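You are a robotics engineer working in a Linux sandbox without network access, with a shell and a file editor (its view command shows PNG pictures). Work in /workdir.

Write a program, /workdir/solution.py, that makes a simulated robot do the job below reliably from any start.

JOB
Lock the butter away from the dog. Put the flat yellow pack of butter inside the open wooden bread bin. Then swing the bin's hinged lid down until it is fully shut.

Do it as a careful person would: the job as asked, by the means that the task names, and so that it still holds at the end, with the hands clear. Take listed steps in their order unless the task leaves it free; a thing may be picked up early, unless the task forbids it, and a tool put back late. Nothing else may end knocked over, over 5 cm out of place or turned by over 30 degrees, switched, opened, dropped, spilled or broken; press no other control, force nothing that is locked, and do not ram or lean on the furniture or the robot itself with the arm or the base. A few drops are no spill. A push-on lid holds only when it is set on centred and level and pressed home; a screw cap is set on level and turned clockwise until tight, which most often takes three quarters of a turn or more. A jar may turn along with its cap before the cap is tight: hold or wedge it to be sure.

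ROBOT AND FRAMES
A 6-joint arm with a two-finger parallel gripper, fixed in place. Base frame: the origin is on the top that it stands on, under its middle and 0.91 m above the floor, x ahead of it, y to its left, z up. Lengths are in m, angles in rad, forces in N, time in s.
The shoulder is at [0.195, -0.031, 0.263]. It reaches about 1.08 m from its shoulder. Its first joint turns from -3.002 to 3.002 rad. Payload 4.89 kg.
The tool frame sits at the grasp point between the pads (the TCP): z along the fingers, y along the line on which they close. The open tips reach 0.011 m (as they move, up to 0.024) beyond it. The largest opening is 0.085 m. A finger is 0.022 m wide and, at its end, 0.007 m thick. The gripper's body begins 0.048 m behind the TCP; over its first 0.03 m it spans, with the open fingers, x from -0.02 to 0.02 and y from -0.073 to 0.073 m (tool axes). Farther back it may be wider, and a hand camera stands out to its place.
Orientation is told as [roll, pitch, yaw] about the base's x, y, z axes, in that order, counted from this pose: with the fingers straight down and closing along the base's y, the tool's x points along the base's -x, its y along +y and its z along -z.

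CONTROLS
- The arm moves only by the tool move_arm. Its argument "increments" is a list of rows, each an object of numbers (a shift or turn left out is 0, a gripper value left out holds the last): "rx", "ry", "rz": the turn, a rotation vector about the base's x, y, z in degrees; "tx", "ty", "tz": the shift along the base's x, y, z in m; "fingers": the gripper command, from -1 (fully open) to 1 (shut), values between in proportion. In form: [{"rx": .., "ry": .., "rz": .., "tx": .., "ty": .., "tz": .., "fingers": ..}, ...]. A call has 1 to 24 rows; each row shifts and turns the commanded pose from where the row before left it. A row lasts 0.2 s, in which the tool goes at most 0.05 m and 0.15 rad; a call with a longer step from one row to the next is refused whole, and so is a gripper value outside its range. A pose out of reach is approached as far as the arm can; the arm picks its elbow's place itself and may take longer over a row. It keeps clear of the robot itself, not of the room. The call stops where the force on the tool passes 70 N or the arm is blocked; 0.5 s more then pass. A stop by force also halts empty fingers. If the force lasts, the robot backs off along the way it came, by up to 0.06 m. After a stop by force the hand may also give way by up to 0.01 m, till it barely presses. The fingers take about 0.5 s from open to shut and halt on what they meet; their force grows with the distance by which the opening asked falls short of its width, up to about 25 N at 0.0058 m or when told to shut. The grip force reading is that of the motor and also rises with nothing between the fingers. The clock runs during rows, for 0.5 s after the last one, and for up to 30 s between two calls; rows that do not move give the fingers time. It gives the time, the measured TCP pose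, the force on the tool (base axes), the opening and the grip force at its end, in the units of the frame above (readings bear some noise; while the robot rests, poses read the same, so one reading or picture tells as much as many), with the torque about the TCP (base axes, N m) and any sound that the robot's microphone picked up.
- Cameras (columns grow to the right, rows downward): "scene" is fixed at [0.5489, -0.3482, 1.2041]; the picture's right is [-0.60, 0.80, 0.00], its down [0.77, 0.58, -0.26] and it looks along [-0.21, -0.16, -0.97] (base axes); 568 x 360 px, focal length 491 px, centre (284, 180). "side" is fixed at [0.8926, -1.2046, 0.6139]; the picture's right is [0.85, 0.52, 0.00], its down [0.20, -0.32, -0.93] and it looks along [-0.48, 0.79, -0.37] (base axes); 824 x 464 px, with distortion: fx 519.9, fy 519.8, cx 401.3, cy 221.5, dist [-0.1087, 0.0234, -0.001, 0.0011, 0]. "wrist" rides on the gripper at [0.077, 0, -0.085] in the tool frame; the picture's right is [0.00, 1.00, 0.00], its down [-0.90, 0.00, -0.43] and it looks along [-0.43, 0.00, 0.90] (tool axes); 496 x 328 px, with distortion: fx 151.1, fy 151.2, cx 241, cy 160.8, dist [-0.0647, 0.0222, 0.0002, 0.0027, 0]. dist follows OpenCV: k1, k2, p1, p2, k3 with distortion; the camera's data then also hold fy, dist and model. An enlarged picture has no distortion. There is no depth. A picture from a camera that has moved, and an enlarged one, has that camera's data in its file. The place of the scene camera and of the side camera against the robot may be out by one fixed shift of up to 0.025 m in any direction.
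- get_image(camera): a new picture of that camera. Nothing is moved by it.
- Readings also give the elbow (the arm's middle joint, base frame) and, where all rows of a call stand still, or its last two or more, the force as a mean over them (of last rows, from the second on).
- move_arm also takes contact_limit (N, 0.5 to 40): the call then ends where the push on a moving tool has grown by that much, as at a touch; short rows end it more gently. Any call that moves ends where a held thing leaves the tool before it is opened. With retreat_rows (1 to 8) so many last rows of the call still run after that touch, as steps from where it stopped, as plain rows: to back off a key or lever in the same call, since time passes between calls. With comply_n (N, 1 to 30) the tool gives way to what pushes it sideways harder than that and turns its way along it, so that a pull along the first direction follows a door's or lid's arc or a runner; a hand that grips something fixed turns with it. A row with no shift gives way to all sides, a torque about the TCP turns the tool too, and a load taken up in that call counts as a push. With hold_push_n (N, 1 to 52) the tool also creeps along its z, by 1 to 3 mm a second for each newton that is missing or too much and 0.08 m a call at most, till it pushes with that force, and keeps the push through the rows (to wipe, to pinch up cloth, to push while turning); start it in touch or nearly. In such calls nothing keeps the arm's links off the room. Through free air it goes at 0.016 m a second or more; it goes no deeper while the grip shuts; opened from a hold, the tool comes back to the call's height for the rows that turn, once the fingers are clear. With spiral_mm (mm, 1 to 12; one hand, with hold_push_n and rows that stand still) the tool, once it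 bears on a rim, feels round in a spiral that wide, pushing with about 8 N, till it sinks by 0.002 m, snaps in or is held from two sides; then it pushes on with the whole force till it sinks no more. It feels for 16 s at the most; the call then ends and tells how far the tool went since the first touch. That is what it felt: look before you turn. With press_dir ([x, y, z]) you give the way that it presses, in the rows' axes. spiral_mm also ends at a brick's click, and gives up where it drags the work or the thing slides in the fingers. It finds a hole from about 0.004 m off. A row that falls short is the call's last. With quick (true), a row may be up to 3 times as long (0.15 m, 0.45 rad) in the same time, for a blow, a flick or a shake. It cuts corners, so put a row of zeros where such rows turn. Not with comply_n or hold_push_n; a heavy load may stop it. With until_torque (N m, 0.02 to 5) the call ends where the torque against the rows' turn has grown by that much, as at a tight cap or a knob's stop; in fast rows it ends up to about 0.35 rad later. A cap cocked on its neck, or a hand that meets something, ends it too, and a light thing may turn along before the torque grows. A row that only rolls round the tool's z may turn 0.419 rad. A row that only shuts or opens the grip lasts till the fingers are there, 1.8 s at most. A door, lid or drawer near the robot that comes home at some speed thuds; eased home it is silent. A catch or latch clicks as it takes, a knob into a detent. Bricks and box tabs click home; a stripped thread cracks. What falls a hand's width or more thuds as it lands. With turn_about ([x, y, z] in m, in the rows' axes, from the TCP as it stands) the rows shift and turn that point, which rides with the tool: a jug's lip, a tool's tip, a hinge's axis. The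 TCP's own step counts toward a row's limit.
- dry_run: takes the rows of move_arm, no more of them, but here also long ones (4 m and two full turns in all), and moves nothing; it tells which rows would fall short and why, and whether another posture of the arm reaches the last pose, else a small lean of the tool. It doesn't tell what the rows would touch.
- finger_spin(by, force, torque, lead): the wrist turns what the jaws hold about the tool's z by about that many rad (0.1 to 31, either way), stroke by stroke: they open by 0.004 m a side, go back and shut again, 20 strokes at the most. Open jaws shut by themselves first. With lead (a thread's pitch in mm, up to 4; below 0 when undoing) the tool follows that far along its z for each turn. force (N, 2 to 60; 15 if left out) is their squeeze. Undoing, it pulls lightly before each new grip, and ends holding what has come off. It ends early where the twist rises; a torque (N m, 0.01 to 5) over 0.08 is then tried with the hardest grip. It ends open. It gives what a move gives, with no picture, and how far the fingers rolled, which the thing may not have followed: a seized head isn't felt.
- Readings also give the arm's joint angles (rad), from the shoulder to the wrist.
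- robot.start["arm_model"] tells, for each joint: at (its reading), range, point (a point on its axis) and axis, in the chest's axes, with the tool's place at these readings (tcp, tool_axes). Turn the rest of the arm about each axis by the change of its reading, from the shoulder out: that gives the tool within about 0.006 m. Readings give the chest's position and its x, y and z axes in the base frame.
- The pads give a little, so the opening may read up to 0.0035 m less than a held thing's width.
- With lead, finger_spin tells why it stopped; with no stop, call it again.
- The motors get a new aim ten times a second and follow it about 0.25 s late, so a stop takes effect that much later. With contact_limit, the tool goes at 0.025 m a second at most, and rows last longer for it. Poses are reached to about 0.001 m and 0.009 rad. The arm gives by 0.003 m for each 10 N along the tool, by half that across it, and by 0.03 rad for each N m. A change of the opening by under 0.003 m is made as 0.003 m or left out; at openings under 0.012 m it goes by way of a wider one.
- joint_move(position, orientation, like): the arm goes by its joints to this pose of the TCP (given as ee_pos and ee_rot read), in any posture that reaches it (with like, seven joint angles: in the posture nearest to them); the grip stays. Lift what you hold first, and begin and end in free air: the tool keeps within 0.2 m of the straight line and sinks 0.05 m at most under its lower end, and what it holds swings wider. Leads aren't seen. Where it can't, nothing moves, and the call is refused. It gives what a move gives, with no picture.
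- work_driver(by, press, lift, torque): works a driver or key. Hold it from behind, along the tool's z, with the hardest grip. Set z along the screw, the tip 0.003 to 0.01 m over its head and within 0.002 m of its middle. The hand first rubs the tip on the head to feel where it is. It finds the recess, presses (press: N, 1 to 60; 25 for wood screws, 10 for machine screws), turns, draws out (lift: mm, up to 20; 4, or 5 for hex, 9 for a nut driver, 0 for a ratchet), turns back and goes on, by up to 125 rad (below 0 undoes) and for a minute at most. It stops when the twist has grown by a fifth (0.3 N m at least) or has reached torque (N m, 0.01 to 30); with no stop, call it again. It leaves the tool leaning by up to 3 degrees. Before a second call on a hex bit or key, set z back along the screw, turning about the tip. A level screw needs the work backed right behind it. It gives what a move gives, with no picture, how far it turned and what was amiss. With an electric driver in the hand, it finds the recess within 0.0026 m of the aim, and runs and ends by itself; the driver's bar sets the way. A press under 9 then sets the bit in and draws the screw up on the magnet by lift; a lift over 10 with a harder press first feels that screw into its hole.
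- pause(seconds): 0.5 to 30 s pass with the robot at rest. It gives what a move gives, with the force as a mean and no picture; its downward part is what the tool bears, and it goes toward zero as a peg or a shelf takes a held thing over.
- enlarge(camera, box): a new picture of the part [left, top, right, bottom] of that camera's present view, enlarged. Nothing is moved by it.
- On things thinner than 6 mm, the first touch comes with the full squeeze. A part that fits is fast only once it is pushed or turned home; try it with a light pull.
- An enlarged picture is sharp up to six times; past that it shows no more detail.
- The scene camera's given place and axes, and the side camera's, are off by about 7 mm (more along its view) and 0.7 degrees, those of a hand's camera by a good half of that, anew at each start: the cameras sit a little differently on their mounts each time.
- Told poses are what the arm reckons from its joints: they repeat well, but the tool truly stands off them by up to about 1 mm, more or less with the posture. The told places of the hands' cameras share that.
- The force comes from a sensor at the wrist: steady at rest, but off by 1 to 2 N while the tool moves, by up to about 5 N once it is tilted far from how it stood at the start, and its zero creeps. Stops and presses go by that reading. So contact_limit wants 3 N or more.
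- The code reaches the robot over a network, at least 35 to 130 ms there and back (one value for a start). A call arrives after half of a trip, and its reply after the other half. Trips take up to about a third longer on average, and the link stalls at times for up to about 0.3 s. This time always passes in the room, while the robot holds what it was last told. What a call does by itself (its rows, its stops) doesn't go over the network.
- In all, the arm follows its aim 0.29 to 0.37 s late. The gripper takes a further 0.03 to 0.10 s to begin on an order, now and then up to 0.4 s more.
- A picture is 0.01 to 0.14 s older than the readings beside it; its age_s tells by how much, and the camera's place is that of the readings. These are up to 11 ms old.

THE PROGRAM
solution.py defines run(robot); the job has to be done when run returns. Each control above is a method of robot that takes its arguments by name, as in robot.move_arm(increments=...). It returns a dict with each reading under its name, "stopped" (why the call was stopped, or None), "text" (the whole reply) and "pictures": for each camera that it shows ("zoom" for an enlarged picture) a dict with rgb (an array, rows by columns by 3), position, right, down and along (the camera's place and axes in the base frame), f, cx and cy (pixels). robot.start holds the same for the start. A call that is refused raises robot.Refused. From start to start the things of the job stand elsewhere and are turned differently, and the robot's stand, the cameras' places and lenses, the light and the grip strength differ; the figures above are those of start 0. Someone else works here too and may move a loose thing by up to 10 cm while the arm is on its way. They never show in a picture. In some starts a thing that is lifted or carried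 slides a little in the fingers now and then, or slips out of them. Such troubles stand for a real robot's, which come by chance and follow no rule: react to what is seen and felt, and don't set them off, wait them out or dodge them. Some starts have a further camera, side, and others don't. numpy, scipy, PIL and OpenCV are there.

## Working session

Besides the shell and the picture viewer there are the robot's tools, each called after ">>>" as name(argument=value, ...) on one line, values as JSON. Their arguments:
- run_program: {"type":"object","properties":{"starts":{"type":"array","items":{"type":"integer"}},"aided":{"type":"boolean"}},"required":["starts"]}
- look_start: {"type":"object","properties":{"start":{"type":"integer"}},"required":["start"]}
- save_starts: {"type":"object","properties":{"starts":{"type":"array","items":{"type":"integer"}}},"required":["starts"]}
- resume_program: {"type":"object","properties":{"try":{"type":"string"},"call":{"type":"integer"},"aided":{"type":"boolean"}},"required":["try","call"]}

Start 0 reads:
t: 0.0
ee_pos: [0.0914, -0.4654, 0.5077]
ee_rot: [0.0, 0.0, 0.0]
contact_force: [0.0, 0.0, 0.0]
wrist_torque: [0.0, 0.0, 0.0]
grip_width: 0.0853
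grip_force: 0.0
joint angles: [-1.794, -0.094, 0.0, 1.501, 1.407, 1.571, -1.794]
elbow: [0.076, 0.0369, 0.686]
chest position: [-0.0001, 0.0001, 0.263]
chest axes: [[1.0, 0.0, 0.0], [0.0, 1.0, 0.0], [0.0, 0.0, 1.0]]
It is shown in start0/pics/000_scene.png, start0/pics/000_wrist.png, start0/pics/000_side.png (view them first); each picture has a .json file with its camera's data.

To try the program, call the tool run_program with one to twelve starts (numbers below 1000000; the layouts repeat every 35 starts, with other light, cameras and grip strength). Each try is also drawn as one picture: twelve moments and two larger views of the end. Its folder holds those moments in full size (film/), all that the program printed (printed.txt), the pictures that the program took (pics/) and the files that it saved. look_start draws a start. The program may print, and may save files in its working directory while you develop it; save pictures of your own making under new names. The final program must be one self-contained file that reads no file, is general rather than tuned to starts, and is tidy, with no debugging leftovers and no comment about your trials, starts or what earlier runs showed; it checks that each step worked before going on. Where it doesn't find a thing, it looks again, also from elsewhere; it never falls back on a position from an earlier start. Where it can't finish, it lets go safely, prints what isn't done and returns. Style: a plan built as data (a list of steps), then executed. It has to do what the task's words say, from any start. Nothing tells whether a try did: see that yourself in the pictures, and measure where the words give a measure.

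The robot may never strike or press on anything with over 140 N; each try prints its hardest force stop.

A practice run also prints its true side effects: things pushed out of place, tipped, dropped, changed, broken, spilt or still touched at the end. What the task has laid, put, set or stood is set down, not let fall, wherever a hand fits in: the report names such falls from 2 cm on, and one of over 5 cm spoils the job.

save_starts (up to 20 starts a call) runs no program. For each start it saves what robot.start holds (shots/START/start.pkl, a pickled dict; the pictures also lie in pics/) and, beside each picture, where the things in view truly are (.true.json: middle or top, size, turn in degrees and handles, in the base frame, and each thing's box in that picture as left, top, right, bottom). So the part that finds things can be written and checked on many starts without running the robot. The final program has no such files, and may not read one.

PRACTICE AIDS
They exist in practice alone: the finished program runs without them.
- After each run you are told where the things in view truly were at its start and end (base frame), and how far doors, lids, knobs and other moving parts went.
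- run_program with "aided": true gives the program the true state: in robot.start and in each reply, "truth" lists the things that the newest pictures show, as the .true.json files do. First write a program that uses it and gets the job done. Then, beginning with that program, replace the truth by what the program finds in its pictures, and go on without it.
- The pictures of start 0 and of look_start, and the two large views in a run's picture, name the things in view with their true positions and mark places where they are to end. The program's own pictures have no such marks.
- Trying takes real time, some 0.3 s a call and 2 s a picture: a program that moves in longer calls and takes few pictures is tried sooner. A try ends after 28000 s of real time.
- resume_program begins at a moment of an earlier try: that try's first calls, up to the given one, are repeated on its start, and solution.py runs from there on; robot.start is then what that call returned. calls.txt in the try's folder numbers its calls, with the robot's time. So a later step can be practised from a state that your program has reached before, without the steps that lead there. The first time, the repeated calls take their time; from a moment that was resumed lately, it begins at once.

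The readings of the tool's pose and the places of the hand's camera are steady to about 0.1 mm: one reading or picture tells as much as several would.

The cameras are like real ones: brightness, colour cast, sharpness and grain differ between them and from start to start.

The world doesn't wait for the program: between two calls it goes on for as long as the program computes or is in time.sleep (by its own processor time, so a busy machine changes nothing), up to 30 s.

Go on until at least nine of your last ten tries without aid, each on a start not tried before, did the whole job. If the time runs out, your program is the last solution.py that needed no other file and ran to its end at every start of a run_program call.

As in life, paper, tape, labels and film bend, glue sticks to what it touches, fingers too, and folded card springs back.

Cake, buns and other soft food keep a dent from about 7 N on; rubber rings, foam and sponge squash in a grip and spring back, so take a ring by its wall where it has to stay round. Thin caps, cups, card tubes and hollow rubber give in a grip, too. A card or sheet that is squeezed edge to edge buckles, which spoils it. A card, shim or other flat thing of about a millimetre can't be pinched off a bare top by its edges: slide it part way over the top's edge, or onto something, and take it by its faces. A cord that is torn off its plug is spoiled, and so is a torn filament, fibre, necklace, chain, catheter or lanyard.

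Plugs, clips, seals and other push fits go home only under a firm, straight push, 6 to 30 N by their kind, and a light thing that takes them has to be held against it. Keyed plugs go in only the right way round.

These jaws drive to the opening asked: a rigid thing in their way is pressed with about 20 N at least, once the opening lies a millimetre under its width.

```bash
cd /workdir; ls -laR . | head -50; cat start0/pics/*.json; nproc; python3 -c "import numpy, scipy, cv2, PIL; print(numpy.__version__, scipy.__version__, cv2.__version__, PIL.__version__)"
```

```text
.:
total 16
drwxr-xr-x  4 agent agent 4096 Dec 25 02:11 .
drwxr-xr-x 22 root  root  4096 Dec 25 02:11 ..
drwxr-xr-x  2 agent agent 4096 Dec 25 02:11 pics
drwxr-xr-x  3 agent agent 4096 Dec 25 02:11 start0

./pics:
total 8
drwxr-xr-x 2 agent agent 4096 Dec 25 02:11 .
drwxr-xr-x 4 agent agent 4096 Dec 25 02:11 ..

./start0:
total 12
drwxr-xr-x 3 agent agent 4096 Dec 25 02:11 .
drwxr-xr-x 4 agent agent 4096 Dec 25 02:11 ..
drwxr-xr-x 2 agent agent 4096 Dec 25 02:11 pics

./start0/pics:
total 1296
drwxr-xr-x 2 agent agent   4096 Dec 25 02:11 .
drwxr-xr-x 3 agent agent   4096 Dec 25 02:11 ..
-rw-r--r-- 1 agent agent    198 Jan  1  1970 000_scene.json
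-rw-r--r-- 1 agent agent 379935 Jan  1  1970 000_scene.png
-rw-r--r-- 1 agent agent    276 Jan  1  1970 000_side.json
-rw-r--r-- 1 agent agent 652458 Jan  1  1970 000_side.png
-rw-r--r-- 1 agent agent    276 Jan  1  1970 000_wrist.json
-rw-r--r-- 1 agent agent 266597 Jan  1  1970 000_wrist.png
{"position": [0.5489, -0.3482, 1.2041], "right": [-0.6025, 0.7981, 0.0], "down": [0.7705, 0.5817, -0.2605], "along": [-0.2079, -0.157, -0.9655], "f": 491.3, "cx": 284.0, "cy": 180.0, "age_s": 0.081}{"position": [0.8926, -1.2046, 0.6139], "right": [0.8533, 0.5214, 0.0], "down": [0.1954, -0.3198, -0.9271], "along": [-0.4834, 0.7911, -0.3748], "f": 519.9, "cx": 401.3, "cy": 221.5, "fy": 519.8, "dist": [-0.1087, 0.0234, -0.001, 0.0011, 0], "model": "radial", "age_s": 0.087}{"position": [0.0144, -0.4648, 0.5916], "right": [0.0007, 1.0, -0.0003], "down": [0.9027, -0.0005, 0.4302], "along": [0.4302, -0.0006, -0.9027], "f": 151.1, "cx": 241.0, "cy": 160.8, "fy": 151.2, "dist": [-0.0647, 0.0222, 0.0002, 0.0027, 0], "model": "radial", "age_s": 0.043}2
2.3.5 1.16.1 4.12.0 12.3.0
```

View /workdir/start0/pics/000_scene.png

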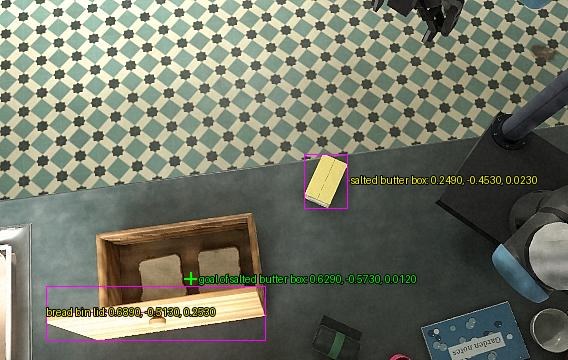

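View /workdir/start0/pics/000_wrist.png

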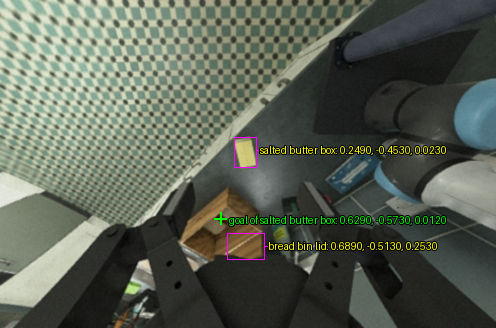

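View /workdir/start0/pics/000_side.png

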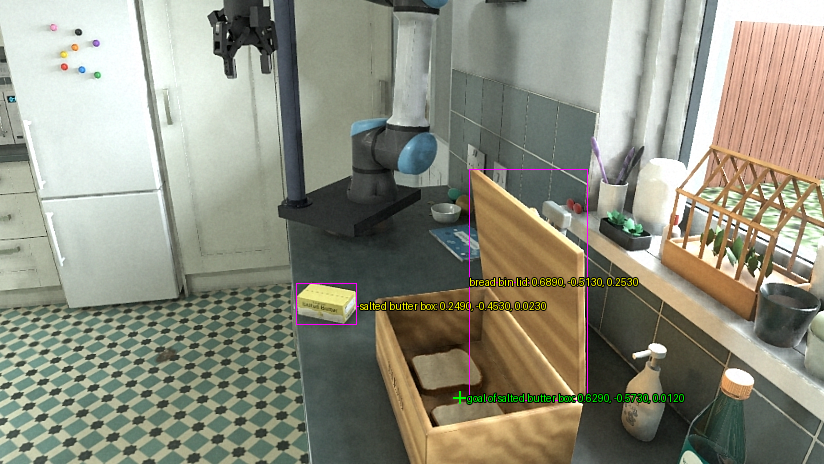

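>>> save_starts(starts=[0,1,2,3,4,5,6,7,8,9,10,11,12,13,14,15,16,17,18,19])

```text
shots/0: start.pkl, pics/000_scene.true.json, pics/000_wrist.true.json, pics/000_side.true.json
shots/1: start.pkl, pics/000_scene.true.json, pics/000_wrist.true.json, pics/000_side.true.json
shots/2: start.pkl, pics/000_scene.true.json, pics/000_wrist.true.json, pics/000_side.true.json
shots/3: start.pkl, pics/000_scene.true.json, pics/000_wrist.true.json, pics/000_side.true.json
shots/4: start.pkl, pics/000_scene.true.json, pics/000_wrist.true.json, pics/000_side.true.json
shots/5: start.pkl, pics/000_scene.true.json, pics/000_wrist.true.json, pics/000_side.true.json
shots/6: start.pkl, pics/000_scene.true.json, pics/000_wrist.true.json, pics/000_side.true.json
shots/7: start.pkl, pics/000_scene.true.json, pics/000_wrist.true.json, pics/000_side.true.json
shots/8: start.pkl, pics/000_scene.true.json, pics/000_wrist.true.json, pics/000_side.true.json
shots/9: start.pkl, pics/000_scene.true.json, pics/000_wrist.true.json, pics/000_side.true.json
shots/10: start.pkl, pics/000_scene.true.json, pics/000_wrist.true.json, pics/000_side.true.json
shots/11: start.pkl, pics/000_scene.true.json, pics/000_wrist.true.json, pics/000_side.true.json
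shots/12: start.pkl, pics/000_scene.true.json, pics/000_wrist.true.json, pics/000_side.true.json
shots/13: start.pkl, pics/000_scene.true.json, pics/000_wrist.true.json, pics/000_side.true.json
shots/14: start.pkl, pics/000_scene.true.json, pics/000_wrist.true.json, pics/000_side.true.json
shots/15: start.pkl, pics/000_scene.true.json, pics/000_wrist.true.json, pics/000_side.true.json
shots/16: start.pkl, pics/000_scene.true.json, pics/000_wrist.true.json, pics/000_side.true.json
shots/17: start.pkl, pics/000_scene.true.json, pics/000_wrist.true.json, pics/000_side.true.json
shots/18: start.pkl, pics/000_scene.true.json, pics/000_wrist.true.json, pics/000_side.true.json
shots/19: start.pkl, pics/000_scene.true.json, pics/000_wrist.true.json, pics/000_side.true.json
```

```bash
cd /workdir; ls shots/0/pics shots/1/pics; cat shots/0/pics/*.true.json; echo; python3 -c "
import pickle
s=pickle.load(open('shots/0/start.pkl','rb'))
for k,v in s.items():
    if k=='pictures':
        for c,p in v.items():
            print(c,{a:(b.shape if a=='rgb' else b) for a,b in p.items()})
    else: print(k,':',v)
"
```

```text
shots/0/pics:
000_scene.json
000_scene.png
000_scene.true.json
000_side.json
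000_side.png
000_side.true.json
000_wrist.json
000_wrist.png
000_wrist.true.json

shots/1/pics:
000_scene.json
000_scene.png
000_scene.true.json
000_side.json
000_side.png
000_side.true.json
000_wrist.json
000_wrist.png
000_wrist.true.json
{"time_s": 0.0, "things": [{"name": "salted butter box", "centre": [0.249, -0.453, 0.023], "size": [0.11, 0.065, 0.045], "yaw": -167.0, "tilt": 0, "foot_top_z": [0.0, 0.045], "box": [304, 154, 347, 208]}, {"name": "bread bin inside", "top": [0.629, -0.573, 0.012], "size": [0.3, 0.18], "yaw": -45.0}, {"name": "bread bin lid", "centre": [0.689, -0.513, 0.253], "handles": [[0.696, -0.506, 0.334]], "moves": "turns", "axis": [-0.71, 0.71, 0.0], "pivot": [0.707, -0.495, 0.144], "now": 80.0, "shut_open": [0.0, 88.0], "box": [46, 286, 265, 340]}]}{"time_s": 0.0, "things": [{"name": "salted butter box", "centre": [0.249, -0.453, 0.023], "size": [0.11, 0.065, 0.045], "yaw": -167.0, "tilt": 0, "foot_top_z": [0.0, 0.045], "box": [296, 283, 356, 324]}, {"name": "bread bin inside", "top": [0.629, -0.573, 0.012], "size": [0.3, 0.18], "yaw": -45.0}, {"name": "bread bin lid", "centre": [0.689, -0.513, 0.253], "handles": [[0.696, -0.506, 0.334]], "moves": "turns", "axis": [-0.71, 0.71, 0.0], "pivot": [0.707, -0.495, 0.144], "now": 80.0, "shut_open": [0.0, 88.0], "box": [469, 169, 587, 400]}]}{"time_s": 0.0, "things": [{"name": "salted butter box", "centre": [0.249, -0.453, 0.023], "size": [0.11, 0.065, 0.045], "yaw": -167.0, "tilt": 0, "foot_top_z": [0.0, 0.045], "box": [234, 137, 256, 167]}, {"name": "bread bin inside", "top": [0.629, -0.573, 0.012], "size": [0.3, 0.18], "yaw": -45.0}, {"name": "bread bin lid", "centre": [0.689, -0.513, 0.253], "handles": [[0.696, -0.506, 0.334]], "moves": "turns", "axis": [-0.71, 0.71, 0.0], "pivot": [0.707, -0.495, 0.144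], "now": 80.0, "shut_open": [0.0, 88.0], "box": [227, 233, 264, 259]}]}
stopped : None
text : t: 0.0
ee_pos: [0.0914, -0.4654, 0.5077]
ee_rot: [0.0, 0.0, 0.0]
contact_force: [0.0, 0.0, 0.0]
wrist_torque: [0.0, 0.0, 0.0]
grip_width: 0.0853
grip_force: 0.0
joint angles: [-1.794, -0.094, 0.0, 1.501, 1.407, 1.571, -1.794]
elbow: [0.076, 0.0369, 0.686]
chest position: [-0.0001, 0.0001, 0.263]
chest axes: [[1.0, 0.0, 0.0], [0.0, 1.0, 0.0], [0.0, 0.0, 1.0]]
t : 0.0
ee_pos : [0.0914, -0.4654, 0.5077]
ee_rot : [0.0, 0.0, 0.0]
contact_force : [0.0, 0.0, 0.0]
wrist_torque : [0.0, 0.0, 0.0]
grip_width : 0.0853
grip_force : 0.0
joint angles : [-1.794, -0.094, 0.0, 1.501, 1.407, 1.571, -1.794]
elbow : [0.076, 0.0369, 0.686]
chest position : [-0.0001, 0.0001, 0.263]
chest axes : [[1.0, 0.0, 0.0], [0.0, 1.0, 0.0], [0.0, 0.0, 1.0]]
scene {'position': array([ 0.5489, -0.3482,  1.2041]), 'right': array([-0.6025,  0.7981,  0.    ]), 'down': array([ 0.7705,  0.5817, -0.2605]), 'along': array([-0.2079, -0.157 , -0.9655]), 'f': 491.3, 'cx': 284.0, 'cy': 180.0, 'age_s': 0.081, 'rgb': (360, 568, 3)}
wrist {'position': array([ 0.0144, -0.4648,  0.5916]), 'right': array([ 7.e-04,  1.e+00, -3.e-04]), 'down': array([ 9.027e-01, -5.000e-04,  4.302e-01]), 'along': array([ 4.302e-01, -6.000e-04, -9.027e-01]), 'f': 151.1, 'cx': 241.0, 'cy': 160.8, 'fy': 151.2, 'dist': array([-0.0647,  0.0222,  0.0002,  0.0027,  0.    ]), 'model': 'radial', 'age_s': 0.043, 'rgb': (328, 496, 3)}
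side {'position': array([ 0.8926, -1.2046,  0.6139]), 'right': array([0.8533, 0.5214, 0.    ]), 'down': array([ 0.1954, -0.3198, -0.9271]), 'along': array([-0.4834,  0.7911, -0.3748]), 'f': 519.9, 'cx': 401.3, 'cy': 221.5, 'fy': 519.8, 'dist': array([-0.1087,  0.0234, -0.001 ,  0.0011,  0.    ]), 'model': 'radial', 'age_s': 0.087, 'rgb': (464, 824, 3)}
arm_model : {'at': [-1.79455, -0.0939, 0.0, 1.50133, 1.40691, 1.5708, -1.79437], 'range': [[-2.96706, 2.96706], [-1.65806, 1.95477], [0.0, 0.0], [0.03491, 2.86234], [-1.15192, 4.76475], [-2.96706, 2.96706], [-3.05433, 3.05433]], 'point': [[0.06, 0.0, 0.0], [0.1946, -0.0306, 0.0], [0.1946, -0.0306, 0.0], [0.0757, 0.0373, 0.4232], [-0.0102, -0.3398, 0.487], [0.1137, -0.368, 0.487], [0.0915, -0.4654, 0.3869]], 'axis': [[0.0, 0.0, 1.0], [0.9751, -0.2219, 0.0], [0.0, 0.0, 0.0], [0.9751, -0.2219, 0.0], [-0.9751, 0.2219, 0.0], [0.2219, 0.9751, 0.0004], [0.0001, 0.0004, -1.0]], 'slides': [False, False, False, False, False, False, False], 'tcp': [0.0915, -0.4654, 0.2449], 'tool_axes': [[-1.0, 0.0003, -0.0001], [0.0003, 1.0, 0.0004], [0.0001, 0.0004, -1.0]]}
```

>>> save_starts(starts=[20,21,22,23,24,25,26,27,28,29,30,31,32,33,34,35,36,37,38,39])

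```text
shots/20: start.pkl, pics/000_scene.true.json, pics/000_wrist.true.json, pics/000_side.true.json
shots/21: start.pkl, pics/000_scene.true.json, pics/000_wrist.true.json, pics/000_side.true.json
shots/22: start.pkl, pics/000_scene.true.json, pics/000_wrist.true.json, pics/000_side.true.json
shots/23: start.pkl, pics/000_scene.true.json, pics/000_wrist.true.json, pics/000_side.true.json
shots/24: start.pkl, pics/000_scene.true.json, pics/000_wrist.true.json, pics/000_side.true.json
shots/25: start.pkl, pics/000_scene.true.json, pics/000_wrist.true.json, pics/000_side.true.json
shots/26: start.pkl, pics/000_scene.true.json, pics/000_wrist.true.json, pics/000_side.true.json
shots/27: start.pkl, pics/000_scene.true.json, pics/000_wrist.true.json, pics/000_side.true.json
shots/28: start.pkl, pics/000_scene.true.json, pics/000_wrist.true.json, pics/000_side.true.json
shots/29: start.pkl, pics/000_scene.true.json, pics/000_wrist.true.json, pics/000_side.true.json
shots/30: start.pkl, pics/000_scene.true.json, pics/000_wrist.true.json, pics/000_side.true.json
shots/31: start.pkl, pics/000_scene.true.json, pics/000_wrist.true.json, pics/000_side.true.json
shots/32: start.pkl, pics/000_scene.true.json, pics/000_wrist.true.json, pics/000_side.true.json
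shots/33: start.pkl, pics/000_scene.true.json, pics/000_wrist.true.json, pics/000_side.true.json
shots/34: start.pkl, pics/000_scene.true.json, pics/000_wrist.true.json, pics/000_side.true.json
shots/35: start.pkl, pics/000_scene.true.json, pics/000_wrist.true.json, pics/000_side.true.json
shots/36: start.pkl, pics/000_scene.true.json, pics/000_wrist.true.json, pics/000_side.true.json
shots/37: start.pkl, pics/000_scene.true.json, pics/000_wrist.true.json, pics/000_side.true.json
shots/38: start.pkl, pics/000_scene.true.json, pics/000_wrist.true.json, pics/000_side.true.json
shots/39: start.pkl, pics/000_scene.true.json, pics/000_wrist.true.json, pics/000_side.true.json
```

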